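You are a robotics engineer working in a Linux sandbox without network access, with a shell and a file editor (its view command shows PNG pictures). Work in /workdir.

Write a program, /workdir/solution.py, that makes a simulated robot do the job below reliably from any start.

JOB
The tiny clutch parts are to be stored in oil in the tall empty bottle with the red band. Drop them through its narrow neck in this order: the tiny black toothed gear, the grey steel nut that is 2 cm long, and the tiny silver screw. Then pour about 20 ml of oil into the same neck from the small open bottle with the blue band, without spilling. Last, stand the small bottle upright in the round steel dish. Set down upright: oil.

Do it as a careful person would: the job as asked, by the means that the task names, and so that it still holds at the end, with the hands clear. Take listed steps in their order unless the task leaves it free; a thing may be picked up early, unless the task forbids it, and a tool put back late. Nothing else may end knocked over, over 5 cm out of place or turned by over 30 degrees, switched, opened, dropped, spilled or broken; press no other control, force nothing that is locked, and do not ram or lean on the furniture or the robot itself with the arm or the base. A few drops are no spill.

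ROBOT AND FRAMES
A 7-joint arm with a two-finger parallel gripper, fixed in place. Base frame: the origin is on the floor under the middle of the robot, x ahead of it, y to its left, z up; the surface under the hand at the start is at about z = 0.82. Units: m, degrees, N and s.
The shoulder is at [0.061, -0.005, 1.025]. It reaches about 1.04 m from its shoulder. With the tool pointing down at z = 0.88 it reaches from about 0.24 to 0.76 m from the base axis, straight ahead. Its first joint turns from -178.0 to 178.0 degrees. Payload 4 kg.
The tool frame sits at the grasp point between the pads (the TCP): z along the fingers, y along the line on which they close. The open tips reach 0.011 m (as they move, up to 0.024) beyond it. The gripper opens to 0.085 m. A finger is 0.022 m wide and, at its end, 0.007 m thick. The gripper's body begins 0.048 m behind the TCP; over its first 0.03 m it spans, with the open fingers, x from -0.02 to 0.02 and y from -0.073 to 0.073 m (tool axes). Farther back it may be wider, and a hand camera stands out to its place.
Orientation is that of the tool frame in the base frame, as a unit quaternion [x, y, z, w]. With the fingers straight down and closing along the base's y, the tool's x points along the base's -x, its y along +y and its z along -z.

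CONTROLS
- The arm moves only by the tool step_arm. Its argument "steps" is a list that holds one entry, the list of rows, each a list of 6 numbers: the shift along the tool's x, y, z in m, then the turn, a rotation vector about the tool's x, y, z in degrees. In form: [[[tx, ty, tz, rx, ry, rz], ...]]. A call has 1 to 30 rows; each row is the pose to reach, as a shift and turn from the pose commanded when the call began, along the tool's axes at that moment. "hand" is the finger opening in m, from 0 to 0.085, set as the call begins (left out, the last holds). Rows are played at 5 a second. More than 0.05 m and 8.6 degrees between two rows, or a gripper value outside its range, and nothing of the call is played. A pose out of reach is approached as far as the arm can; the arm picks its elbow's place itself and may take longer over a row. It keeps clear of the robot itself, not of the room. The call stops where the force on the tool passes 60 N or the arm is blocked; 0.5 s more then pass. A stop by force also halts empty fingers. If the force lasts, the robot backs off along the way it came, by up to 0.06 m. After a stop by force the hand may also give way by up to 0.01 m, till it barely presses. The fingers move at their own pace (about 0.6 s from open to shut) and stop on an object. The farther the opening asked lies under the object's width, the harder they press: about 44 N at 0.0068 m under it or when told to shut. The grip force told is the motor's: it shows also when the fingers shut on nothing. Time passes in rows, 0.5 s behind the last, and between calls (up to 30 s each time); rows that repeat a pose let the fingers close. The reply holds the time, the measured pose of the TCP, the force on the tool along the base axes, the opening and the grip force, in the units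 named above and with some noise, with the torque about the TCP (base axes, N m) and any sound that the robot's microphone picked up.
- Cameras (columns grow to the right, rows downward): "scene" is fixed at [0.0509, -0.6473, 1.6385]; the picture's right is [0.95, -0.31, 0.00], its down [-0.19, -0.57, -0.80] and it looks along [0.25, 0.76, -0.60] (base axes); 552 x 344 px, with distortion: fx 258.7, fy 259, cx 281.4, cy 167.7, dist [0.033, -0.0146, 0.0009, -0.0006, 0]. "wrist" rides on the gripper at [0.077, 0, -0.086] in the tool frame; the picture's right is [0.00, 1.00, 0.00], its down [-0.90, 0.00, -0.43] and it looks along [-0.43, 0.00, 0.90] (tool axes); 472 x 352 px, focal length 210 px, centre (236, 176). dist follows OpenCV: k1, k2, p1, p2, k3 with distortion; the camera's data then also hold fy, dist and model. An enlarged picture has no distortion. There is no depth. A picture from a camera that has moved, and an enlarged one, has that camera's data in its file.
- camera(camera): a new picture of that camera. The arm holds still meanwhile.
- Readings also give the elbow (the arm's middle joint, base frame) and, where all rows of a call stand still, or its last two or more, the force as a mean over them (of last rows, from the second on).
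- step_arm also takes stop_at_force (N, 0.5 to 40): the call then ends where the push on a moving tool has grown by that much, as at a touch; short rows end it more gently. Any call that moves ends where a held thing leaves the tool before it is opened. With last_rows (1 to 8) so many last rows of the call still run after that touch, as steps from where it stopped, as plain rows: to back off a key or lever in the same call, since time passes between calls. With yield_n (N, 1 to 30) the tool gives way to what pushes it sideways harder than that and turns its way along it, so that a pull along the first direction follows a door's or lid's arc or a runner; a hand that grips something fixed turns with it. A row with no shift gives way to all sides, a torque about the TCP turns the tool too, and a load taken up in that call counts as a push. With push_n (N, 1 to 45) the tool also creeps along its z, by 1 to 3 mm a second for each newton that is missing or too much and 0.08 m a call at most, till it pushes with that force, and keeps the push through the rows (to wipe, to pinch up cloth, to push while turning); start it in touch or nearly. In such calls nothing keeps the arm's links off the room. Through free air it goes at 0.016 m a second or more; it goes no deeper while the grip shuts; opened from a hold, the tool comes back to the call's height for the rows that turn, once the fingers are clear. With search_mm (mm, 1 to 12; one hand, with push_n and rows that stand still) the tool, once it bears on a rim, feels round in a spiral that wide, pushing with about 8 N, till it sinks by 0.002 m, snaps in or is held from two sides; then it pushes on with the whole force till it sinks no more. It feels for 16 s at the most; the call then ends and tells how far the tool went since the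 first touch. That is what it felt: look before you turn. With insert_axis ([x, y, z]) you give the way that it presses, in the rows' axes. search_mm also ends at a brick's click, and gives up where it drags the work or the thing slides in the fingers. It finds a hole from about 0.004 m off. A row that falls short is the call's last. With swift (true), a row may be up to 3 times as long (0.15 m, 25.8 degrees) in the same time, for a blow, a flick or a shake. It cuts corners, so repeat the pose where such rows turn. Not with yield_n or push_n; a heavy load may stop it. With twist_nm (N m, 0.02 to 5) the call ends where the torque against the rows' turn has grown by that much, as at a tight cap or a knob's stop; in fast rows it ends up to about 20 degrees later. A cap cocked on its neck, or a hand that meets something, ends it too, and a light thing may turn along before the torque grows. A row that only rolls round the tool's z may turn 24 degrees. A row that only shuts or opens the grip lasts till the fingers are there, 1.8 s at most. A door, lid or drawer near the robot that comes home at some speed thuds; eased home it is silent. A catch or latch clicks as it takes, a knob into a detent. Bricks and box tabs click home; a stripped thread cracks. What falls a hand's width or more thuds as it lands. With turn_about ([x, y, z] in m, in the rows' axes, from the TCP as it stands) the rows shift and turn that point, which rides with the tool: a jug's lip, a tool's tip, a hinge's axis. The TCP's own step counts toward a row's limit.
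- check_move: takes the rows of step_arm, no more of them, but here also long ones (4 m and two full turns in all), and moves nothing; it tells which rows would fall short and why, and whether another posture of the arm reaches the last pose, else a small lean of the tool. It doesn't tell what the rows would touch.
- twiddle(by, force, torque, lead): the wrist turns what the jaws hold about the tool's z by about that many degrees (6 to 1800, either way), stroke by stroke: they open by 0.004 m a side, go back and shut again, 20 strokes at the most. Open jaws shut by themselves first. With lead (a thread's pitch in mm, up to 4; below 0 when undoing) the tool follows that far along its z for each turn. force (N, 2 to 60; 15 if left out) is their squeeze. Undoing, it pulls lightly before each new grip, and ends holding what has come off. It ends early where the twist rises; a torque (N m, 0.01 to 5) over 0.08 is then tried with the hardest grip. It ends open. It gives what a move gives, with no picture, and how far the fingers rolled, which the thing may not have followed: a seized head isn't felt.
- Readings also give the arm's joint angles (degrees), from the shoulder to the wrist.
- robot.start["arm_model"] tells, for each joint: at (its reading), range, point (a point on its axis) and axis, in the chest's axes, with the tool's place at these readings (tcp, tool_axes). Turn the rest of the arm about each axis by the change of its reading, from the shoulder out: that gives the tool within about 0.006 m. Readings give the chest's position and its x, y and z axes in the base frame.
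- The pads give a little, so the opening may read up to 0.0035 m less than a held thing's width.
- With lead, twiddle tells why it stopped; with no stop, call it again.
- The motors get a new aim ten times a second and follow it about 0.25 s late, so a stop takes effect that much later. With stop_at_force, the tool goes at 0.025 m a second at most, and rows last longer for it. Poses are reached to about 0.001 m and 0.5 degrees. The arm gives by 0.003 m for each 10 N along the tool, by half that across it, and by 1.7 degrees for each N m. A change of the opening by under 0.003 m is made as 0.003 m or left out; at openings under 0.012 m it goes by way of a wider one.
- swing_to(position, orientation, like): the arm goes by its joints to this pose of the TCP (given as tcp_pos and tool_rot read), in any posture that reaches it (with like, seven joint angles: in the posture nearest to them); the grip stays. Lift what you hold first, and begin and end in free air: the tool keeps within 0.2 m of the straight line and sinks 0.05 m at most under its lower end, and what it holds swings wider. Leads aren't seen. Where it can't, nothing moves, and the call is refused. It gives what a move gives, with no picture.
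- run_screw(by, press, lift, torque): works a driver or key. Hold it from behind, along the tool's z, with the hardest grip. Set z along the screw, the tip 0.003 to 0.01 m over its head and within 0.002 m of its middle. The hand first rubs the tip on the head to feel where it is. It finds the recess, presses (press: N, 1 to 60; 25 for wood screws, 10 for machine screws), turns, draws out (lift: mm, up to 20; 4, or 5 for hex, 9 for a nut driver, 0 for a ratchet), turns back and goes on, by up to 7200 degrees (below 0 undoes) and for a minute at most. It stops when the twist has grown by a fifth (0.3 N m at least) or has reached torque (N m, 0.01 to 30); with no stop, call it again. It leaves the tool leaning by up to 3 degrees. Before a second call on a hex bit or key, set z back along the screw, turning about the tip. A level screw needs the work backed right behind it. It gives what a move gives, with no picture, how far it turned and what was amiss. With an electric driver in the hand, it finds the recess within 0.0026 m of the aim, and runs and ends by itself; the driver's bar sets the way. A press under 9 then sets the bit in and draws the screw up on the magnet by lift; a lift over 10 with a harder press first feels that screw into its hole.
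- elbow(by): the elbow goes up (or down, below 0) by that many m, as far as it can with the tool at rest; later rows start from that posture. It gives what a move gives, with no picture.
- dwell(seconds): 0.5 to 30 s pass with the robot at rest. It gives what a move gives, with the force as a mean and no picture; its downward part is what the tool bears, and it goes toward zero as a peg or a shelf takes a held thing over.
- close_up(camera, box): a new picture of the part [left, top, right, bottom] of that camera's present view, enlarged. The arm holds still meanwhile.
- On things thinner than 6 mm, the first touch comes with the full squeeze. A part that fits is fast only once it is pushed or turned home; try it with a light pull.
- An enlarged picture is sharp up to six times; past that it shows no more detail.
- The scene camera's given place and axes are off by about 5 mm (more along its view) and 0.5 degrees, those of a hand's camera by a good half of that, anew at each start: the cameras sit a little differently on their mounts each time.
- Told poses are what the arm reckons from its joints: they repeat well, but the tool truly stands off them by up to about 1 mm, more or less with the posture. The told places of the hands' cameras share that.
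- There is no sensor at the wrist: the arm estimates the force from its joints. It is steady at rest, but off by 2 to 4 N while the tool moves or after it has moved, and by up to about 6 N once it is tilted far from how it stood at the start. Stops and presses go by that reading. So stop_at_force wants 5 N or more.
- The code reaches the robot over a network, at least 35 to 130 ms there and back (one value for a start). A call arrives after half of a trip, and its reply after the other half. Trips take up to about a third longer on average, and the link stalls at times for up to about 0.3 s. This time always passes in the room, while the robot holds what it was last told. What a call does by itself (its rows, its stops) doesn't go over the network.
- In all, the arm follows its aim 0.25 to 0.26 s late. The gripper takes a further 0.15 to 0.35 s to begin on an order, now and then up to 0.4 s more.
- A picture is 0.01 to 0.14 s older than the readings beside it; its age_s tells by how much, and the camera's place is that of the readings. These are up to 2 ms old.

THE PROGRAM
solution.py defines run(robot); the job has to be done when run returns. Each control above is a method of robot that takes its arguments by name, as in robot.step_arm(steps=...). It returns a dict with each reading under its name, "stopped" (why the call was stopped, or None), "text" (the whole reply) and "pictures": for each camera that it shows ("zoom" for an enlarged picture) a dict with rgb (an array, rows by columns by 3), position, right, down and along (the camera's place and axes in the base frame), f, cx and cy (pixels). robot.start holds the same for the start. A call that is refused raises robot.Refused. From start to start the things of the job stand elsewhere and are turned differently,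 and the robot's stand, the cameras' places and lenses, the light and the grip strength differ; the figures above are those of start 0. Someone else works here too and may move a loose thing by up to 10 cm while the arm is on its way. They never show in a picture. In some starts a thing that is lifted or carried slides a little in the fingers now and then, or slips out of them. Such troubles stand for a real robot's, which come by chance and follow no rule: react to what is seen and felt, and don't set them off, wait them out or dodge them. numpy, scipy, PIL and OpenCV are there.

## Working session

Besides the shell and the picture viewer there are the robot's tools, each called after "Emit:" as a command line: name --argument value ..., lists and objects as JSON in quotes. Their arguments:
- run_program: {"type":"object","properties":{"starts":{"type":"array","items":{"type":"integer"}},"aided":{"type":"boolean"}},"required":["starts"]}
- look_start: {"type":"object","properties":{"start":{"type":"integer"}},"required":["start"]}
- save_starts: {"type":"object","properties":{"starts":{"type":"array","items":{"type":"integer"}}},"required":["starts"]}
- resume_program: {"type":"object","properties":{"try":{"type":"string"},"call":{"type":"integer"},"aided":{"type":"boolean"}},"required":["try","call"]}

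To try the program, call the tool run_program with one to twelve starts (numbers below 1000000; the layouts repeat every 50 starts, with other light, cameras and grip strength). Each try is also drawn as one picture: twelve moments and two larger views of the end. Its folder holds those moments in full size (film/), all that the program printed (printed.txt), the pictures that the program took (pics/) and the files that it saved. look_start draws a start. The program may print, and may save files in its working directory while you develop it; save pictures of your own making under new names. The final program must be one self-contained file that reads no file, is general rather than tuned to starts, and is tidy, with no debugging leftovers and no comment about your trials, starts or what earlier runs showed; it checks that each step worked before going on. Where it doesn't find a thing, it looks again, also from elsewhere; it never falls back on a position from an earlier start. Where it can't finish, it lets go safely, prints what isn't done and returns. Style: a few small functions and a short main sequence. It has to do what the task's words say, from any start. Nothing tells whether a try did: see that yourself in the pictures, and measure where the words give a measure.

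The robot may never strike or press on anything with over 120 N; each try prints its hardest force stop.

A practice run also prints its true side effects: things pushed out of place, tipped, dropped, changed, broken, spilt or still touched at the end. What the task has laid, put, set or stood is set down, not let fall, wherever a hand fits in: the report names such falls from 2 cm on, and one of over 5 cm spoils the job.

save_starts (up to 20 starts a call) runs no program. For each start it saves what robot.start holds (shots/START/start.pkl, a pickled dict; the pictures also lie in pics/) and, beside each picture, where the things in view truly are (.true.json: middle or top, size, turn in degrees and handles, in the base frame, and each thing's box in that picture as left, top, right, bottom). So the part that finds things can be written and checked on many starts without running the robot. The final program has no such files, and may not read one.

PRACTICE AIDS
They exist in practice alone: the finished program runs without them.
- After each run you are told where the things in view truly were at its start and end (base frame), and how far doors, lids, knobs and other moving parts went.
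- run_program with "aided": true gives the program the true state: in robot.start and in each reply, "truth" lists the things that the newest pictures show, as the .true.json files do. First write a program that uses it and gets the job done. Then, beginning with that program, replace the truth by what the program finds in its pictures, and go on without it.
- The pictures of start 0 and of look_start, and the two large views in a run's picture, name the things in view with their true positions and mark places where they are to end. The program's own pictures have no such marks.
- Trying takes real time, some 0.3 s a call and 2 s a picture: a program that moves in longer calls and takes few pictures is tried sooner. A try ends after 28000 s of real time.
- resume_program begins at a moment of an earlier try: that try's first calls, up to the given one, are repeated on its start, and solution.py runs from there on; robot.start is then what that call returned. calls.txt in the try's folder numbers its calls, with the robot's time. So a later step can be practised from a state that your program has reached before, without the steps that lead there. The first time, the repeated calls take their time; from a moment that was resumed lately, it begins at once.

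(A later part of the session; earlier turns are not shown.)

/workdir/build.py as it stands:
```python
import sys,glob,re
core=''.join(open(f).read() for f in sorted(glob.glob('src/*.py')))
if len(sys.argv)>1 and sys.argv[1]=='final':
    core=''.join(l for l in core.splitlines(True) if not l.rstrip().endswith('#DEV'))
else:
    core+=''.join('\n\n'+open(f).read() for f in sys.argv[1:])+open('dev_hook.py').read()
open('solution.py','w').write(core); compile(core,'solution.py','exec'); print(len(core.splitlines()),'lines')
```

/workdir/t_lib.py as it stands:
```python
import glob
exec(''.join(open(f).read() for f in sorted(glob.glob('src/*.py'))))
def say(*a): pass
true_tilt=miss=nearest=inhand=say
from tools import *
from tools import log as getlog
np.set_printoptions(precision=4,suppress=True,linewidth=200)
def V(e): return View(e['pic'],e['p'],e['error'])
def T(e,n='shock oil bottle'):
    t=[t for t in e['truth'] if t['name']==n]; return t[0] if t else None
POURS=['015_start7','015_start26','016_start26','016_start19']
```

```bash
cd /workdir && cat src/g_oil.py src/h_main.py
```

```text
# ---------------------------------------------------------------- the oil bottle

class Hold(namedtuple("Hold", "collar pitch")):
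    """The oil bottle in the hand: its band's middle in the tool frame, and the pitch at which it is upright."""

    @property
    def turn(self):
        return Rot.from_euler("y", 90 + self.pitch, degrees=True)

    def point(self, height, forward=0.0):
        return self.collar + self.turn.apply([-forward, 0, height - OIL.top])


def is_firm(hold):
    return abs(hold.pitch - BOTTLE_PITCH) < 22 and np.linalg.norm(hold.point(BOTTLE_GRIP_HEIGHT)) < 0.014


def first_hold():
    hold = Hold(np.zeros(3), BOTTLE_PITCH)
    return hold._replace(collar=-hold.point(BOTTLE_GRIP_HEIGHT))


def shoulder_edge(view, hold):
    """How strong an edge the view has where this hold puts the bottle's shoulder."""
    centre = view.tcp + view.tool.apply(hold.point(0.053))
    spokes = circle(centre, [0.0186, 0.0192], view.tool * hold.turn, np.r_[28:73:4, 108:141:4, 220:253:4, 288:333:4])
    step = np.diff(np.log(view.sample(view.rgb, spokes) + 30), axis=1)
    return np.nan_to_num(np.abs(step).max(-1)).clip(0, 0.2).mean()


def new_hold(view, hold):
    """The hold that the view shows, sought all around the given one; None if the band is not seen."""
    top, turn = view.tcp + view.tool.apply(hold.collar), view.tool * hold.turn
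    for lower in (0, 0.01, 0.02, 0.03, 0.04, -0.01):
        for centre in ring_guesses(view, OIL, patch(top - lower * turn.apply(UP), 0.04, turn), 0.2)[:2]:
            seen = hold
            for _ in range(3):
                centre, edge = fit_ring(view, OIL, centre, view.tool * seen.turn)
                holds = [Hold(view.tool.inv().apply(centre - view.tcp), pitch) for pitch in np.arange(0, 85, 0.5)]
                seen = max(holds, key=lambda hold: shoulder_edge(view, hold))
            if len(edge) > 40:
                return seen


def track(arm):
    """Look how the bottle sits in the hand; return the view, and whether it has slid."""
    top = arm.pose.point + arm.pose.turn.apply(arm.hold.collar)
    view = arm.look(top, 2.5)
    centre, edge = fit_ring(view, OIL, top, view.tool * arm.hold.turn)
    slid = len(edge) <= 40 or np.linalg.norm(centre - top) > 0.0012
    if slid or not arm.firm:
        hold = new_hold(view, arm.hold) or new_hold(arm.look(top, 1.4), arm.hold)
        arm.hold, arm.firm = hold or arm.hold, hold and is_firm(hold)
    say("  track", len(edge), 1000 * view.tool.inv().apply(centre - top), 1000 * arm.hold.collar, arm.hold.pitch, slid, "tilt", arm.pose.pitch - arm.hold.pitch, true_tilt())  #DEV
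    if not (arm.firm and arm.holding):
        raise Trouble("the oil bottle does not stay in the hand as it was taken")
    return view, slid


def plan_side(arm, hold, foot, others):
    """The pose from the side that has the held bottle stand at `foot`, well clear of the other vessels."""
    options = []
    for turn in range(-105, 106, 10):
        pose = bringing(hold.point(0), foot, bearing(foot) + turn, hold.pitch)
        poses = [pose, pose.backed(0.03), pose.backed(0.06)]
        if reachable(*poses, *(p.at_height(CARRY_HEIGHT) for p in poses)):
            gap = min(room(p, BOTTLE_OPENING, {vessel: arm.places[vessel] for vessel in others}) for p in poses)
            options.append((min(gap, 0.03) - 0.0001 * abs(abs(turn) - 55) - 0.001 * (turn * arm.side < 0), gap, pose))
    _, gap, pose = max(options, key=lambda option: option[0], default=(0, 0, None))
    say("  side", gap, pose and pose.heading - bearing(foot))  #DEV
    if gap < 0.004:
        raise Trouble("there is no room for the hand beside the oil bottle")
    return pose


def release(arm):
    arm.grip(BOTTLE_OPENING if arm.hold else PART_OPENING)
    arm.hold, arm.firm = None, False
    arm.go(arm.pose.backed(0.06), step=0.012)


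def let_go(arm):
    """Put what the fingers hold back where it was taken from, and lift the hand clear."""
    if arm.holding:
        pose = arm.taken_at
        if arm.hold:
            pose = bringing(arm.hold.point(0), arm.places[OIL], pose.heading, arm.hold.pitch)
        if np.linalg.norm(arm.pose.point - arm.taken_at.point) > 0.04:
            arm.travel(pose.shifted(0.04 * UP))
        for height in (0.008, -0.005):
            arm.go(pose.shifted(height * UP), step=0.003, stop_at_force=6)
    if arm.holding or arm.hold:
        release(arm)
    arm.rise()
    arm.swing(viewpoint(arm, MIDDLE, 0.48))


def take_bottle(arm):
    """Take the oil bottle from the side and lift it, unless it is in the hand already."""
    if arm.hold:
        return
    arm.grip(BOTTLE_OPENING)
    check_neighbours(arm, arm.places[OIL])
    place = find_vessel(arm, OIL)
    pose = plan_side(arm, first_hold(), place, (TALL, DISH))
    arm.travel(pose.backed(0.06).at_height(CARRY_HEIGHT))
    arm.swing(pose.backed(0.06).at_height(CARRY_HEIGHT))
    arm.go(pose.backed(0.06), step=0.03)
    if not sight(arm, OIL, place) or apart(place, arm.places[OIL]) > 0.005:
        raise Trouble("the oil bottle is not where it was")
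    arm.taken_at = pose.shifted((arm.places[OIL] - place) / 2)
    arm.go(arm.taken_at, step=0.012)
    arm.grip(0.0)
    say("  gripped bottle", arm.reply["width"], arm.reply["finger_force"])  #DEV
    arm.hold = first_hold()
    if not 0.033 < arm.reply["width"] < 0.041:
        release(arm)
        raise Trouble("the oil bottle was not caught")
    track(arm)
    arm.go(arm.taken_at.shifted(0.03 * UP), step=0.01)
    track(arm)
    arm.rise()
    track(arm)


def oil_in_neck(arm, view):
    """Whether amber oil has run up the neck far enough to hide the far side of the blue band."""
    centre, radii = view.tcp + view.tool.apply(arm.hold.collar), OIL.radius - np.array([0.0012, 0.0016, 0.002])
    band = circle(centre, radii, view.tool * arm.hold.turn, range(170, 191, 2))
    _, green, blue = view.sample(view.rgb, band).mean((0, 1))
    say("    blue", float(blue / green))  #DEV
    return blue < 0.85 * green


def tilt_to(arm, heading, *tilts):
    """Tilt the held bottle with its lip over the tall bottle's neck."""
    poses = []
    for tilt in tilts:
        back = np.interp(tilt, [0, 40], [0.04, 0.003])
        height = np.interp(tilt, [0, 40, 60, 90], [0.11, 0.04, 0.015, 0.006])
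        lip = arm.places[TALL] + (NECK_TOP + height) * UP - back * toward(heading)
        poses.append(bringing(arm.hold.point(LIP_HEIGHT, LIP_RADIUS), lip, heading, arm.hold.pitch + tilt))
    arm.go(*poses, step=0.02, turn=4)


def dose(arm, heading, tilt):
    """Tilt on until oil shows in the neck, then by as much again as lets the asked amount run out."""
    while arm.last_tilt is None:
        view, slid = track(arm)
        if not slid and oil_in_neck(arm, view):
            arm.last_tilt = tilt + DEGREES_TO_LIP + OIL_ML / ML_PER_DEGREE
            say("  onset", tilt, arm.last_tilt)  #DEV
        elif tilt > 95:
            raise Trouble("no oil comes")
        tilt += -4 if slid else 1
        tilt_to(arm, heading, tilt)
    for tilt in [*np.arange(tilt + 1, arm.last_tilt), *[arm.last_tilt] * 5, *[arm.last_tilt - 11] * 2]:
        track(arm)
        tilt_to(arm, heading, tilt)
    if oil_in_neck(arm, track(arm)[0]):
        raise Trouble("too little oil has run out")


def pour_oil(arm):
    take_bottle(arm)
    heading = bearing(find_vessel(arm, TALL)) + 85 * arm.side
    try:
        for tilt in (0, 20, 40, 52, 62):
            track(arm)
            tilt_to(arm, heading, tilt)
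            aim = arm.places[TALL]
            if tilt >= 40 and not (sight(arm, TALL, aim) and apart(aim, arm.places[TALL]) < 0.004):
                raise Trouble("the tall bottle is not where it was")
        dose(arm, heading, tilt)
    finally:
        if arm.holding:
            tilt_to(arm, heading, *(tilt for tilt in (60, 40) if tilt < arm.pose.pitch - arm.hold.pitch), 0)


def stand_in_dish(arm):
    take_bottle(arm)
    foot = find_vessel(arm, DISH) + DISH_FLOOR * UP
    arm.travel(plan_side(arm, arm.hold, foot, [TALL]).shifted(0.07 * UP))
    for height in (0.012, -0.01):
        track(arm)
        pose = plan_side(arm, arm.hold, foot, [TALL])
        arm.go(pose.shifted(height * UP), step=0.003, stop_at_force=6)
    say("  set", 1000 * (arm.pose.point - pose.point), arm.reply["stopped"])  #DEV
    if arm.pose.point[2] > pose.point[2] + 0.007:
        raise Trouble("something is under the oil bottle")
    arm.places[OIL] = arm.places[DISH]
    release(arm)
    if apart(find_vessel(arm, OIL), find_vessel(arm, DISH)) > 0.03:
        raise Trouble("the oil bottle does not stand in the dish")


# ---------------------------------------------------------------- the job

def attempt(arm, step):
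    """Run a step until it works; return what went wrong last, or None."""
    problem = None
    for _ in range(4):
        try:
            if problem and not (arm.firm and arm.holding):
                let_go(arm)
            return step(arm)
        except (Trouble, arm.robot.Refused) as trouble:
            say("TROUBLE", trouble)  #DEV
            problem = trouble
    return problem


def run(robot):
    arm = Arm(robot)
    steps = {"find the bottles and the dish": survey,
             "drop in the gear": lambda arm: store_part(arm, GEAR),
             "drop in the nut": lambda arm: store_part(arm, NUT),
             "drop in the screw": lambda arm: store_part(arm, SCREW),
             "pour the oil": pour_oil,
             "stand the oil bottle in the dish": stand_in_dish}
    for number, step in enumerate(steps.values()):
        say("STEP", list(steps)[number], arm.reply["clock"])  #DEV
        problem = attempt(arm, step)
        if problem:
            attempt(arm, let_go)
            print(f"Stopped, as {problem}. Not done: {', '.join(list(steps)[number:])}.")
            return
```

```bash
cd /workdir && python build.py && cat t_sum.py t_check.py
```

```text
1074 lines
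import sys,re,glob
from t_lib import *
for r in sorted(sum((glob.glob(f'runs/{a}*') for a in sys.argv[1:]),[])):
    txt=open(r+'/log.txt').read(); L=getlog(r); last={}
    for e in L:
        for t in e['truth']:
            if t['centre']: last[t['name']]=t
    ins=[]
    if 'fuel bottle' in last:
        F=last['fuel bottle']['centre']
        ins=[f"{1000*apart(last[n]['centre'],F):.0f}/{1000*(last[n]['centre'][2]-TABLE):.0f}" for n in ('pinion gear','clutch nut','clutch screw') if n in last]
    lv=[(float(a),float(b)) for a,b in re.findall(r'LEVEL (\S+) \S+ outer (\S+)',txt)]
    print(r[5:],'parts',ins,'levels',lv,'ml',round(lv[0][1]-lv[-1][1],1) if lv else None,'onset',re.findall(r'onset (\S+)',txt),'thuds',txt.count('thud'),'slides',len(re.findall(r'track.*True',txt)),'cal',re.findall(r'calibration.*\] (\S+ \d)',txt),txt.splitlines()[-1])
    for l in txt.splitlines():
        if re.search('trouble|TROUBLE|MOVED|Error|STOP(?!.*(set_down|stand_in_dish))',l): print('     ',l[:150])
"""Offline judge from a try's pics/ alone: oil level before and after, and a montage of the tall bottle's bottom."""
from t_lib import *
import sys,re,os
from multiprocessing import Pool
def yellowness(rgb): return (rgb[..., :2].mean(-1) - rgb[..., 2]) / (rgb[..., 1] + rgb[..., 2] + 40)
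def view_of(f):
    p=load(f); told=Rot.from_matrix(np.column_stack([p['right'],p['down'],p['along']])); tool=told*CAMERA_TURN.inv()
    v=View(p,p['position']-tool.apply(CAMERA_PLACE),np.zeros(6)); v.name=os.path.basename(f)[:3]
    v.pitch=np.degrees(np.arccos(np.clip(-tool.apply(UP)[2],-1,1))); v.pitch=90-v.pitch if tool.apply([1,0,0])[2]>0 else 90+v.pitch
    return v
def gauge(v):
    hold=new_hold(v,first_hold())
    if hold is None or abs(hold.pitch-v.pitch)>7: return None
    c=v.tcp+v.tool.apply(hold.collar); rgb=cv2.GaussianBlur(v.rgb,(0,0),0.8); Y=yellowness(rgb)
    Y[cv2.dilate((blueness(rgb)>0.2).astype(np.uint8),disc(7))>0]=np.nan
    axis=(v.tool*hold.turn).apply(UP); best=[]
    for h in np.arange(0.012,0.057,0.00025):
        ring=circle(c-(OIL.top-h)*axis,0.0178+np.array([-0.0004,0.0004]),degrees=np.arange(0,360,3))
        sh=np.array([[x,y,0] for x in np.arange(-0.002,0.0021,0.00025) for y in np.arange(-0.002,0.0021,0.00025)])
        s=v.sample(Y,(ring[None]+sh[:,None,None]).reshape(len(sh),-1,3)).reshape(len(sh),-1,2)
        e=np.clip(s[...,0]-s[...,1],-0.06,0.06); sc=np.nansum(e,1)/(np.isfinite(e).sum(1)+15)
        best.append((sc.max(),h))
    s,h=max(best); return round(1000*h,1),round(float(s),3)
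def job(r):
    V_=[view_of(f) for f in sorted(glob.glob(r+'/pics/*_zoom.png'),key=lambda f:int(os.path.basename(f).split('_')[0]))]
    tr=[v for v in V_ if 505<v.f<540 and 17<v.pitch and v.name>'000']
    side=[i for i,v in enumerate(V_) if 17<v.pitch<45 and 505<v.f<540]
    poured=[i for i,v in enumerate(V_) if v.pitch>112 and 505<v.f<540 and side and i>side[0]]
    if not poured: return r,None,None,None,[]
    A=[gauge(V_[i]) for i in side if i<poured[0]][-4:]; B=[gauge(V_[i]) for i in side if i>poured[-1]][-3:]
    A=[a for a in A if a]; B=[b for b in B if b]
    ml=np.median([a[0] for a in A])-max(B,key=lambda b:b[1])[0] if A and B else None
    return r,A,B,ml,[V_[i].picture['rgb'] for i in range(len(V_)) if side[0]<i<poured[0] and V_[i].f>690][:1]
if __name__=='__main__':
    with Pool(2) as p:
        R=p.map(job,sorted(sum((glob.glob(f'runs/{a}*') for a in sys.argv[1:]),[])))
    for r,A,B,ml,_ in R: print(r[5:],'before',A,'after',B,'ML',ml and round(0.995*ml,1))
    m=[0.995*x[3] for x in R if x[3]]; print('mean',np.mean(m),'sd',np.std(m))
```

Emit:
run_program --starts '[252,269,271,278,286,267,250,253,256,262,275,290]' --aided true

```text
start 252: the program ran to its end; ended at 394 s after 290 calls; force stops 0; side effects: none; picture: runs/052_start252/film.png
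truly, at the start (base frame, m): fuel bottle middle [0.506, -0.175, 0.904], turned 87.0 degrees; shock oil bottle middle [0.515, 0.304, 0.864], turned 9.0 degrees; steel parts dish middle [0.577, -0.294, 0.832], turned -14.0 degrees
truly, at the end (base frame, m): fuel bottle middle [0.506, -0.175, 0.904], turned 87.0 degrees; shock oil bottle middle [0.577, -0.296, 0.868], turned -54.0 degrees; steel parts dish middle [0.577, -0.294, 0.832], turned -14.0 degrees; nitro engine middle [0.702, -0.087, 0.865], turned -110.0 degrees; bench scale middle [0.78, -0.365, 0.829], turned -90.0 degrees; shop rag middle [0.662, -0.567, 0.823], its own corners [[0.558, -0.469, 0.823], [0.563, -0.666, 0.823], [0.761, -0.662, 0.824], [0.756, -0.465, 0.823]], 100% lying open; rear foam wheel middle [0.759, 0.054, 0.85], turned -57.0 degrees
truly, parts that move: bench scale tare button slides from 0 (shut) to 2 (open) mm: -0 at the start, -0 to -0 on the way, -0 at the end; rear left suspension arm turns from 0 (shut) to 4 (open) degrees: -0 at the start, -0 to -0 on the way, -0 at the end; rear belt pulley turns from 0 (shut) to 360 (open) degrees: 1.9 at the start, 1.9 to 1.9 on the way, 1.9 at the end; front left suspension arm turns from 0 (shut) to 4 (open) degrees: -0 at the start, -0 to -0 on the way, -0 at the end; tank lid turns from 0 (shut) to 85 (open) degrees: -0 at the start, -0 to -0 on the way, -0 at the end; front right suspension arm turns from 0 (shut) to 4 (open) degrees: -0 at the start, -0 to -0 on the way, -0 at the end; front belt pulley turns from 0 (shut) to 360 (open) degrees: 1.4 at the start, 1.4 to 1.4 on the way, 1.4 at the end; front left axle turns from 0 (shut) to 360 (open) degrees: -1 at the start, -1 to -1 on the way, -1 at the end

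start 269: the program ran to its end; ended at 423 s after 294 calls; force stops 0; side effects: none; picture: runs/052_start269/film.png
truly, at the start (base frame, m): fuel bottle middle [0.325, -0.114, 0.904], turned -145.0 degrees; shock oil bottle middle [0.445, 0.24, 0.864], turned 162.0 degrees; steel parts dish middle [0.528, -0.27, 0.832], turned -21.0 degrees
truly, at the end (base frame, m): fuel bottle middle [0.325, -0.114, 0.904], turned -145.0 degrees; shock oil bottle middle [0.527, -0.271, 0.868], turned 100.0 degrees; steel parts dish middle [0.528, -0.27, 0.832], turned -21.0 degrees; nitro engine middle [0.652, -0.137, 0.865], turned -110.0 degrees; bench scale middle [0.73, -0.415, 0.829], turned -90.0 degrees; clutch shoe middle [0.617, 0.046, 0.822], turned -51.0 degrees; thrust ring middle [0.642, 0.034, 0.821], turned -90.0 degrees; rear foam wheel middle [0.709, 0.004, 0.85], turned -57.0 degrees; cup washer middle [0.633, 0.051, 0.821], turned -90.0 degrees; clutch shoe middle [0.619, 0.072, 0.822], turned -54.0 degrees; clutch bell middle [0.672, 0.058, 0.833], turned -90.0 degrees; rear left suspension arm middle [0.733, 0.021, 0.839], turned to -0.0 degrees (shut 0.0, open 4.0); rear belt pulley middle [0.717, 0.057, 0.852], turned to 1.9 degrees (shut 0.0, open 360.0); flywheel middle [0.645, 0.096, 0.826], turned -54.0 degrees
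truly, parts that move: front belt pulley turns from 0 (shut) to 360 (open) degrees: 1.4 at the start, 1.4 to 1.4 on the way, 1.4 at the end; rear belt pulley turns from 0 (shut) to 360 (open) degrees: 1.9 at the start, 1.9 to 1.9 on the way, 1.9 at the end; front left suspension arm turns from 0 (shut) to 4 (open) degrees: -0 at the start, -0 to -0 on the way, -0 at the end; tank lid turns from 0 (shut) to 85 (open) degrees: -0 at the start, -0 to -0 on the way, -0 at the end; front right suspension arm turns from 0 (shut) to 4 (open) degrees: -0 at the start, -0 to -0 on the way, -0 at the end; brake lever turns from 0 (shut) to 25 (open) degrees: -0 at the start, -0 to -0 on the way, -0 at the end; rear left suspension arm turns from 0 (shut) to 4 (open) degrees: -0 at the start, -0 to -0 on the way, -0 at the end; front left tie rod turns from -20 (shut) to 20 (open) degrees: 0 at the start, 0 to 0 on the way, 0 at the end

start 271: the program ran to its end; ended at 403 s after 288 calls; force stops 0; side effects: none; picture: runs/052_start271/film.png
truly, at the start (base frame, m): fuel bottle middle [0.436, -0.185, 0.904], turned -72.0 degrees; shock oil bottle middle [0.436, 0.354, 0.864], turned -64.0 degrees; steel parts dish middle [0.592, -0.298, 0.832], turned 146.0 degrees
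truly, at the end (base frame, m): fuel bottle middle [0.435, -0.187, 0.904], turned -72.0 degrees; shock oil bottle middle [0.592, -0.298, 0.868], turned -137.0 degrees; steel parts dish middle [0.592, -0.298, 0.832], turned 146.0 degrees; nitro engine middle [0.752, -0.137, 0.865], turned -110.0 degrees; bench scale tare button middle [0.744, -0.47, 0.839], slid to -0.0 (shut 0.0, open 0.002); bench scale middle [0.83, -0.415, 0.829], turned -90.0 degrees; clutch shoe middle [0.717, 0.046, 0.822], turned -51.0 degrees; rear foam wheel middle [0.809, 0.004, 0.85], turned -57.0 degrees
truly, parts that move: rear belt pulley turns from 0 (shut) to 360 (open) degrees: 1.9 at the start, 1.9 to 1.9 on the way, 1.9 at the end; front belt pulley turns from 0 (shut) to 360 (open) degrees: 1.4 at the start, 1.4 to 1.4 on the way, 1.4 at the end; front left suspension arm turns from 0 (shut) to 4 (open) degrees: -0 at the start, -0 to -0 on the way, -0 at the end; front right suspension arm turns from 0 (shut) to 4 (open) degrees: -0 at the start, -0 to -0 on the way, -0 at the end; bench scale tare button slides from 0 (shut) to 2 (open) mm: -0 at the start, -0 to -0 on the way, -0 at the end; rear left suspension arm turns from 0 (shut) to 4 (open) degrees: -0 at the start, -0 to -0 on the way, -0 at the end; tank lid turns from 0 (shut) to 85 (open) degrees: -0 at the start, -0 to -0 on the way, -0 at the end; front left steering knuckle turns from -18 (shut) to 18 (open) degrees: -0 at the start, -0 to -0 on the way, -0 at the end

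start 278: the program ran to its end; ended at 348 s after 275 calls; force stops 0; side effects: none; picture: runs/052_start278/film.png
truly, at the start (base frame, m): fuel bottle middle [0.403, -0.119, 0.904], turned 55.0 degrees; shock oil bottle middle [0.496, 0.15, 0.864], turned -20.0 degrees; steel parts dish middle [0.547, -0.102, 0.832], turned 26.0 degrees
truly, at the end (base frame, m): fuel bottle middle [0.403, -0.118, 0.904], turned 55.0 degrees; shock oil bottle middle [0.547, -0.103, 0.868], turned -51.0 degrees; steel parts dish middle [0.547, -0.102, 0.832], turned 26.0 degrees; nitro engine middle [0.702, -0.087, 0.865], turned -110.0 degrees; clutch shoe middle [0.667, 0.096, 0.822], turned -51.0 degrees; clutch shoe middle [0.669, 0.122, 0.822], turned -54.0 degrees; rear foam wheel middle [0.759, 0.054, 0.85], turned -57.0 degrees; clutch bell middle [0.722, 0.108, 0.833], turned -90.0 degrees; flywheel middle [0.695, 0.146, 0.826], turned -54.0 degrees; exhaust coupler middle [0.668, 0.2, 0.833], turned -90.0 degrees; battery box lid middle [0.718, 0.21, 0.86], turned -57.0 degrees
truly, parts that move: front belt pulley turns from 0 (shut) to 360 (open) degrees: 1.4 at the start, 1.4 to 1.4 on the way, 1.4 at the end; front left suspension arm turns from 0 (shut) to 4 (open) degrees: -0 at the start, -0 to -0 on the way, -0 at the end; tank lid turns from 0 (shut) to 85 (open) degrees: -0 at the start, -0 to -0 on the way, -0 at the end; bench scale tare button slides from 0 (shut) to 2 (open) mm: -0 at the start, -0 to -0 on the way, -0 at the end; front left tie rod turns from -20 (shut) to 20 (open) degrees: 0 at the start, 0 to 0 on the way, 0 at the end; front left steering knuckle turns from -18 (shut) to 18 (open) degrees: -0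 at the start, -0 to -0 on the way, -0 at the end; rear belt pulley turns from 0 (shut) to 360 (open) degrees: 1.9 at the start, 1.9 to 1.9 on the way, 1.9 at the end; front right suspension arm turns from 0 (shut) to 4 (open) degrees: -0 at the start, -0 to -0 on the way, -0 at the end

start 286: the program ran to its end; ended at 440 s after 315 calls; force stops 0; side effects: none; picture: runs/052_start286/film.png
truly, at the start (base frame, m): fuel bottle middle [0.339, 0.148, 0.904], turned -48.0 degrees; shock oil bottle middle [0.384, 0.007, 0.864], turned 139.0 degrees; steel parts dish middle [0.549, -0.17, 0.832], turned 140.0 degrees
truly, at the end (base frame, m): fuel bottle middle [0.339, 0.148, 0.904], turned -48.0 degrees; shock oil bottle middle [0.549, -0.17, 0.868], turned 111.0 degrees; steel parts dish middle [0.549, -0.17, 0.832], turned 140.0 degrees; nitro engine middle [0.702, -0.137, 0.865], turned -110.0 degrees; clutch shoe middle [0.667, 0.046, 0.822], turned -51.0 degrees; thrust ring middle [0.692, 0.034, 0.821], turned -90.0 degrees; cup washer middle [0.683, 0.051, 0.821], turned -90.0 degrees; clutch shoe middle [0.669, 0.073, 0.822], turned -54.0 degrees; rear foam wheel middle [0.759, 0.004, 0.85], turned -57.0 degrees; clutch bell middle [0.722, 0.058, 0.833], turned -90.0 degrees; flywheel middle [0.695, 0.097, 0.826], turned -54.0 degrees; exhaust coupler middle [0.681, 0.133, 0.833], turned -90.0 degrees
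truly, parts that move: front left suspension arm turns from 0 (shut) to 4 (open) degrees: -0 at the start, -0 to -0 on the way, -0 at the end; front belt pulley turns from 0 (shut) to 360 (open) degrees: 1.4 at the start, 1.4 to 1.4 on the way, 1.4 at the end; tank lid turns from 0 (shut) to 85 (open) degrees: -0 at the start, -0 to -0 on the way, -0 at the end; rear belt pulley turns from 0 (shut) to 360 (open) degrees: 1.9 at the start, 1.9 to 1.9 on the way, 1.9 at the end; rear left suspension arm turns from 0 (shut) to 4 (open) degrees: -0 at the start, -0 to -0 on the way, -0 at the end; brake lever turns from 0 (shut) to 25 (open) degrees: -0 at the start, -0 to -0 on the way, -0 at the end; bench scale tare button slides from 0 (shut) to 2 (open) mm: -0 at the start, -0 to -0 on the way, -0 at the end; front left steering knuckle turns from -18 (shut) to 18 (open) degrees: -0 at the start, -0 to -0 on the way, -0 at the end

start 267: the program ran to its end; ended at 364 s after 274 calls; force stops 0; side effects: none; picture: runs/052_start267/film.png
truly, at the start (base frame, m): fuel bottle middle [0.499, -0.183, 0.904], turned 166.0 degrees; shock oil bottle middle [0.423, 0.351, 0.864], turned -15.0 degrees; steel parts dish middle [0.568, -0.371, 0.832], turned 113.0 degrees
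truly, at the end (base frame, m): fuel bottle middle [0.499, -0.183, 0.904], turned 166.0 degrees; shock oil bottle middle [0.567, -0.372, 0.868], turned -87.0 degrees; steel parts dish middle [0.568, -0.371, 0.832], turned 113.0 degrees; bench scale tare button middle [0.694, -0.47, 0.839], slid to -0.0 (shut 0.0, open 0.002); nitro engine middle [0.702, -0.137, 0.865], turned -110.0 degrees; bench scale middle [0.78, -0.415, 0.829], turned -90.0 degrees; shop rag middle [0.663, -0.617, 0.823], its own corners [[0.558, -0.519, 0.823], [0.563, -0.716, 0.823], [0.761, -0.712, 0.824], [0.757, -0.515, 0.823]], 100% lying open
truly, parts that move: rear belt pulley turns from 0 (shut) to 360 (open) degrees: 1.9 at the start, 1.9 to 1.9 on the way, 1.9 at the end; rear left suspension arm turns from 0 (shut) to 4 (open) degrees: -0 at the start, -0 to -0 on the way, -0 at the end; brake lever turns from 0 (shut) to 25 (open) degrees: -0 at the start, -0 to -0 on the way, -0 at the end; bench scale tare button slides from 0 (shut) to 2 (open) mm: -0 at the start, -0 to -0 on the way, -0 at the end; front belt pulley turns from 0 (shut) to 360 (open) degrees: 1.4 at the start, 1.4 to 1.4 on the way, 1.4 at the end; tank lid turns from 0 (shut) to 85 (open) degrees: -0 at the start, -0 to -0 on the way, -0 at the end; spur gear turns from 0 (shut) to 360 (open) degrees: 1.9 at the start, 1.9 to 1.9 on the way, 1.9 at the end; rear right suspension arm turns from 0 (shut) to 4 (open) degrees: -0 at the start, -0 to -0 on the way, -0 at the end

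start 250: the program ran to its end; ended at 390 s after 285 calls; force stops 0; side effects: none; picture: runs/052_start250/film.png
truly, at the start (base frame, m): fuel bottle middle [0.377, -0.053, 0.904], turned -76.0 degrees; shock oil bottle middle [0.348, 0.44, 0.864], turned 131.0 degrees; steel parts dish middle [0.549, -0.203, 0.832], turned -93.0 degrees
truly, at the end (base frame, m): fuel bottle middle [0.377, -0.053, 0.904], turned -76.0 degrees; shock oil bottle middle [0.549, -0.203, 0.868], turned 52.0 degrees; steel parts dish middle [0.549, -0.203, 0.832], turned -93.0 degrees; nitro engine middle [0.702, -0.087, 0.865], turned -110.0 degrees; clutch shoe middle [0.667, 0.096, 0.822], turned -51.0 degrees; thrust ring middle [0.692, 0.084, 0.821], turned -90.0 degrees; rear foam wheel middle [0.759, 0.054, 0.85], turned -57.0 degrees; clutch shoe middle [0.669, 0.122, 0.822], turned -54.0 degrees; bench scale middle [0.78, -0.365, 0.829], turned -90.0 degrees; clutch bell middle [0.722, 0.108, 0.833], turned -90.0 degrees; rear left suspension arm middle [0.783, 0.071, 0.839], turned to -0.0 degrees (shut 0.0, open 4.0); flywheel middle [0.695, 0.146, 0.826], turned -54.0 degrees
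truly, parts that move: front left suspension arm turns from 0 (shut) to 4 (open) degrees: -0 at the start, -0 to -0 on the way, -0 at the end; rear belt pulley turns from 0 (shut) to 360 (open) degrees: 1.9 at the start, 1.9 to 1.9 on the way, 1.9 at the end; rear left suspension arm turns from 0 (shut) to 4 (open) degrees: -0 at the start, -0 to -0 on the way, -0 at the end; brake lever turns from 0 (shut) to 25 (open) degrees: -0 at the start, -0 to -0 on the way, -0 at the end; spur gear turns from 0 (shut) to 360 (open) degrees: 1.9 at the start, 1.9 to 1.9 on the way, 1.9 at the end; tank lid turns from 0 (shut) to 85 (open) degrees: -0 at the start, -0 to -0 on the way, -0 at the end; rear right suspension arm turns from 0 (shut) to 4 (open) degrees: -0 at the start, -0 to -0 on the way, -0 at the end; bench scale tare button slides from 0 (shut) to 2 (open) mm: -0 at the start, -0 to -0 on the way, -0 at the end

start 253: the program ran to its end; ended at 410 s after 295 calls; force stops 0; side effects: none; picture: runs/052_start253/film.png
truly, at the start (base frame, m): fuel bottle middle [0.473, 0.177, 0.904], turned -148.0 degrees; shock oil bottle middle [0.385, 0.199, 0.864], turned -162.0 degrees; steel parts dish middle [0.612, -0.254, 0.832], turned 69.0 degrees; front foam wheel middle [0.666, 0.223, 0.85], turned -57.0 degrees
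truly, at the end (base frame, m): fuel bottle middle [0.473, 0.177, 0.904], turned -148.0 degrees; shock oil bottle middle [0.612, -0.252, 0.868], turned 143.0 degrees; steel parts dish middle [0.612, -0.254, 0.832], turned 69.0 degrees; nitro engine middle [0.752, -0.137, 0.865], turned -110.0 degrees; clutch shoe middle [0.717, 0.046, 0.822], turned -51.0 degrees; thrust ring middle [0.742, 0.034, 0.821], turned -90.0 degrees; rear foam wheel middle [0.809, 0.004, 0.85], turned -57.0 degrees; cup washer middle [0.733, 0.051, 0.821], turned -90.0 degrees; bench scale middle [0.83, -0.415, 0.829], turned -90.0 degrees; clutch shoe middle [0.719, 0.073, 0.822], turned -54.0 degrees; clutch bell middle [0.772, 0.058, 0.833], turned -90.0 degrees; rear left suspension arm middle [0.833, 0.021, 0.839], turned to -0.0 degrees (shut 0.0, open 4.0); rear belt pulley middle [0.817, 0.058, 0.852], turned to 1.9 degrees (shut 0.0, open 360.0); flywheel middle [0.745, 0.097, 0.826], turned -54.0 degrees
truly, parts that move: front left suspension arm turns from 0 (shut) to 4 (open) degrees: -0 at the start, -0 to -0 on the way, -0 at the end; front belt pulley turns from 0 (shut) to 360 (open) degrees: 1.4 at the start, 1.4 to 1.4 on the way, 1.4 at the end; tank lid turns from 0 (shut) to 85 (open) degrees: -0 at the start, -0 to -0 on the way, -0 at the end; front right suspension arm turns from 0 (shut) to 4 (open) degrees: -0 at the start, -0 to -0 on the way, -0 at the end; rear belt pulley turns from 0 (shut) to 360 (open) degrees: 1.9 at the start, 1.9 to 1.9 on the way, 1.9 at the end; bench scale tare button slides from 0 (shut) to 2 (open) mm: -0 at the start, -0 to -0 on the way, -0 at the end; rear left suspension arm turns from 0 (shut) to 4 (open) degrees: -0 at the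 start, -0 to -0 on the way, -0 at the end; front left tie rod turns from -20 (shut) to 20 (open) degrees: 0 at the start, 0 to 0 on the way, 0 at the end

start 256: the program ran to its end; ended at 357 s after 270 calls; force stops 0; side effects: none; picture: runs/052_start256/film.png
truly, at the start (base frame, m): fuel bottle middle [0.447, 0.177, 0.904], turned 81.0 degrees; shock oil bottle middle [0.41, 0.099, 0.864], turned 120.0 degrees; steel parts dish middle [0.516, -0.362, 0.832], turned 13.0 degrees; front foam wheel middle [0.566, 0.223, 0.85], turned -57.0 degrees; front left suspension arm middle [0.602, 0.239, 0.841], turned to -0.0 degrees (shut 0.0, open 4.0); front belt pulley middle [0.621, 0.187, 0.842], turned to 1.4 degrees (shut 0.0, open 360.0); exhaust coupler middle [0.605, 0.165, 0.833], turned -90.0 degrees
truly, at the end (base frame, m): fuel bottle middle [0.448, 0.176, 0.904], turned 81.0 degrees; shock oil bottle middle [0.515, -0.364, 0.868], turned 60.0 degrees; steel parts dish middle [0.516, -0.362, 0.832], turned 13.0 degrees; bench scale tare button middle [0.644, -0.47, 0.839], slid to -0.0 (shut 0.0, open 0.002); nitro engine middle [0.652, -0.137, 0.865], turned -110.0 degrees; bench scale middle [0.73, -0.415, 0.829], turned -90.0 degrees; tyre sander switch middle [0.866, -0.375, 0.888], slid to 0.0 (shut 0.0, open 0.012)
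truly, parts that move: front left suspension arm turns from 0 (shut) to 4 (open) degrees: -0 at the start, -0 to -0 on the way, -0 at the end; front belt pulley turns from 0 (shut) to 360 (open) degrees: 1.4 at the start, 1.4 to 1.4 on the way, 1.4 at the end; tank lid turns from 0 (shut) to 85 (open) degrees: -0 at the start, -0 to -0 on the way, -0 at the end; front right suspension arm turns from 0 (shut) to 4 (open) degrees: -0 at the start, -0 to -0 on the way, -0 at the end; front right steering knuckle turns from -18 (shut) to 18 (open) degrees: -0 at the start, -0 to -0 on the way, -0 at the end; rear belt pulley turns from 0 (shut) to 360 (open) degrees: 1.9 at the start, 1.9 to 1.9 on the way, 1.9 at the end; brake lever turns from 0 (shut) to 25 (open) degrees: -0 at the start, -0 to -0 on the way, -0 at the end; rear left suspension arm turns from 0 (shut) to 4 (open) degrees: -0 at the start, -0 to -0 on the way, -0 at the end

start 262: the program ran to its end; ended at 383 s after 270 calls; force stops 0; side effects: none; picture: runs/052_start262/film.png
truly, at the start (base frame, m): fuel bottle middle [0.352, 0.08, 0.904], turned -107.0 degrees; shock oil bottle middle [0.412, 0.254, 0.864], turned 12.0 degrees; steel parts dish middle [0.569, -0.237, 0.832], turned 176.0 degrees
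truly, at the end (base frame, m): fuel bottle middle [0.352, 0.08, 0.904], turned -107.0 degrees; shock oil bottle middle [0.569, -0.235, 0.868], turned -49.0 degrees; steel parts dish middle [0.569, -0.237, 0.832], turned 176.0 degrees; nitro engine middle [0.702, -0.137, 0.865], turned -110.0 degrees; clutch shoe middle [0.667, 0.046, 0.822], turned -51.0 degrees; thrust ring middle [0.692, 0.034, 0.821], turned -90.0 degrees; rear foam wheel middle [0.759, 0.004, 0.85], turned -57.0 degrees; cup washer middle [0.683, 0.051, 0.821], turned -90.0 degrees; clutch shoe middle [0.669, 0.072, 0.822], turned -54.0 degrees; clutch bell middle [0.722, 0.058, 0.833], turned -90.0 degrees; bench scale middle [0.78, -0.415, 0.829], turned -90.0 degrees; rear left suspension arm middle [0.783, 0.021, 0.839], turned to -0.0 degrees (shut 0.0, open 4.0); flywheel middle [0.695, 0.096, 0.826], turned -54.0 degrees
truly, parts that move: front left suspension arm turns from 0 (shut) to 4 (open) degrees: -0 at the start, -0 to -0 on the way, -0 at the end; rear belt pulley turns from 0 (shut) to 360 (open) degrees: 1.9 at the start, 1.9 to 1.9 on the way, 1.9 at the end; rear left suspension arm turns from 0 (shut) to 4 (open) degrees: -0 at the start, -0 to -0 on the way, -0 at the end; tank lid turns from 0 (shut) to 85 (open) degrees: -0 at the start, -0 to -0 on the way, -0 at the end; brake lever turns from 0 (shut) to 25 (open) degrees: -0 at the start, -0 to -0 on the way, -0 at the end; spur gear turns from 0 (shut) to 360 (open) degrees: 1.9 at the start, 1.9 to 1.9 on the way, 1.9 at the end; front right suspension arm turns from 0 (shut) to 4 (open) degrees: -0 at the start, -0 to -0 on the way, -0 at the end; bench scale tare button slides from 0 (shut) to 2 (open) mm: -0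 at the start, -0 to -0 on the way, -0 at the end

start 275: the program ran to its end; ended at 358 s after 268 calls; force stops 0; side effects: none; picture: runs/052_start275/film.png
truly, at the start (base frame, m): fuel bottle middle [0.473, 0.041, 0.904], turned 154.0 degrees; shock oil bottle middle [0.426, 0.33, 0.864], turned -151.0 degrees; steel parts dish middle [0.542, -0.159, 0.832], turned 152.0 degrees
truly, at the end (base frame, m): fuel bottle middle [0.473, 0.041, 0.904], turned 154.0 degrees; clutch nut middle [0.485, 0.041, 0.834], turned 4.0 degrees; shock oil bottle middle [0.542, -0.159, 0.868], turned -98.0 degrees; steel parts dish middle [0.542, -0.159, 0.832], turned 152.0 degrees; nitro engine middle [0.702, -0.137, 0.865], turned -110.0 degrees; clutch shoe middle [0.667, 0.046, 0.822], turned -51.0 degrees; cup washer middle [0.683, 0.051, 0.821], turned -90.0 degrees; clutch shoe middle [0.669, 0.072, 0.822], turned -54.0 degrees; rear foam wheel middle [0.759, 0.004, 0.85], turned -57.0 degrees; clutch bell middle [0.722, 0.058, 0.833], turned -90.0 degrees; flywheel middle [0.695, 0.096, 0.826], turned -54.0 degrees; exhaust coupler middle [0.681, 0.133, 0.833], turned -90.0 degrees; exhaust coupler middle [0.667, 0.15, 0.833], turned -90.0 degrees; exhaust coupler middle [0.655, 0.165, 0.833], turned -90.0 degrees; battery box lid middle [0.718, 0.16, 0.86], turned -57.0 degrees; front foam wheel middle [0.616, 0.223, 0.85], turned -57.0 degrees
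truly, parts that move: front belt pulley turns from 0 (shut) to 360 (open) degrees: 1.4 at the start, 1.4 to 1.4 on the way, 1.4 at the end; front left suspension arm turns from 0 (shut) to 4 (open) degrees: -0 at the start, -0 to -0 on the way, -0 at the end; rear belt pulley turns from 0 (shut) to 360 (open) degrees: 1.9 at the start, 1.9 to 1.9 on the way, 1.9 at the end; tank lid turns from 0 (shut) to 85 (open) degrees: -0 at the start, -0 to -0 on the way, -0 at the end; rear left suspension arm turns from 0 (shut) to 4 (open) degrees: -0 at the start, -0 to -0 on the way, -0 at the end; front right suspension arm turns from 0 (shut) to 4 (open) degrees: -0 at the start, -0 to -0 on the way, -0 at the end; front right steering knuckle turns from -18 (shut) to 18 (open) degrees: -0 at the start, -0 to -0 on the way, -0 at the end; front left steering knuckle turns from -18 (shut) to 18 (open) degrees: -0 at the start, -0 to -0 on the way, -0 at the end

start 290: the program ran to its end; ended at 390 s after 280 calls; force stops 0; side effects: none; picture: runs/052_start290/film.png
truly, at the start (base frame, m): fuel bottle middle [0.333, 0.001, 0.904], turned 151.0 degrees; shock oil bottle middle [0.391, 0.444, 0.864], turned -26.0 degrees; steel parts dish middle [0.525, -0.233, 0.832], turned 84.0 degrees
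truly, at the end (base frame, m): fuel bottle middle [0.333, 0.0, 0.904], turned 151.0 degrees; shock oil bottle middle [0.526, -0.234, 0.868], turned -106.0 degrees; steel parts dish middle [0.525, -0.233, 0.832], turned 84.0 degrees; nitro engine middle [0.652, -0.087, 0.865], turned -110.0 degrees; bench scale tare button middle [0.644, -0.42, 0.839], slid to -0.0 (shut 0.0, open 0.002); bench scale middle [0.73, -0.365, 0.829], turned -90.0 degrees; clutch shoe middle [0.617, 0.096, 0.822], turned -51.0 degrees; thrust ring middle [0.642, 0.084, 0.821], turned -90.0 degrees; rear foam wheel middle [0.709, 0.054, 0.85], turned -57.0 degrees; cup washer middle [0.633, 0.101, 0.821], turned -90.0 degrees; clutch shoe middle [0.619, 0.122, 0.822], turned -54.0 degrees; clutch bell middle [0.672, 0.108, 0.833], turned -90.0 degrees
truly, parts that move: front belt pulley turns from 0 (shut) to 360 (open) degrees: 1.4 at the start, 1.4 to 1.4 on the way, 1.4 at the end; front left suspension arm turns from 0 (shut) to 4 (open) degrees: -0 at the start, -0 to -0 on the way, -0 at the end; rear belt pulley turns from 0 (shut) to 360 (open) degrees: 1.9 at the start, 1.9 to 1.9 on the way, 1.9 at the end; rear left suspension arm turns from 0 (shut) to 4 (open) degrees: -0 at the start, -0 to -0 on the way, -0 at the end; tank lid turns from 0 (shut) to 85 (open) degrees: -0 at the start, -0 to -0 on the way, -0 at the end; brake lever turns from 0 (shut) to 25 (open) degrees: -0 at the start, -0 to -0 on the way, -0 at the end; sanding arm turns from 0 (shut) to 18 (open) degrees: -0 at the start, -0 to -0 on the way, -0 at the end; bench scale tare button slides from 0 (shut) to 2 (open) mm: -0 at the start, -0 to -0 on the way, -0 at the end
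```

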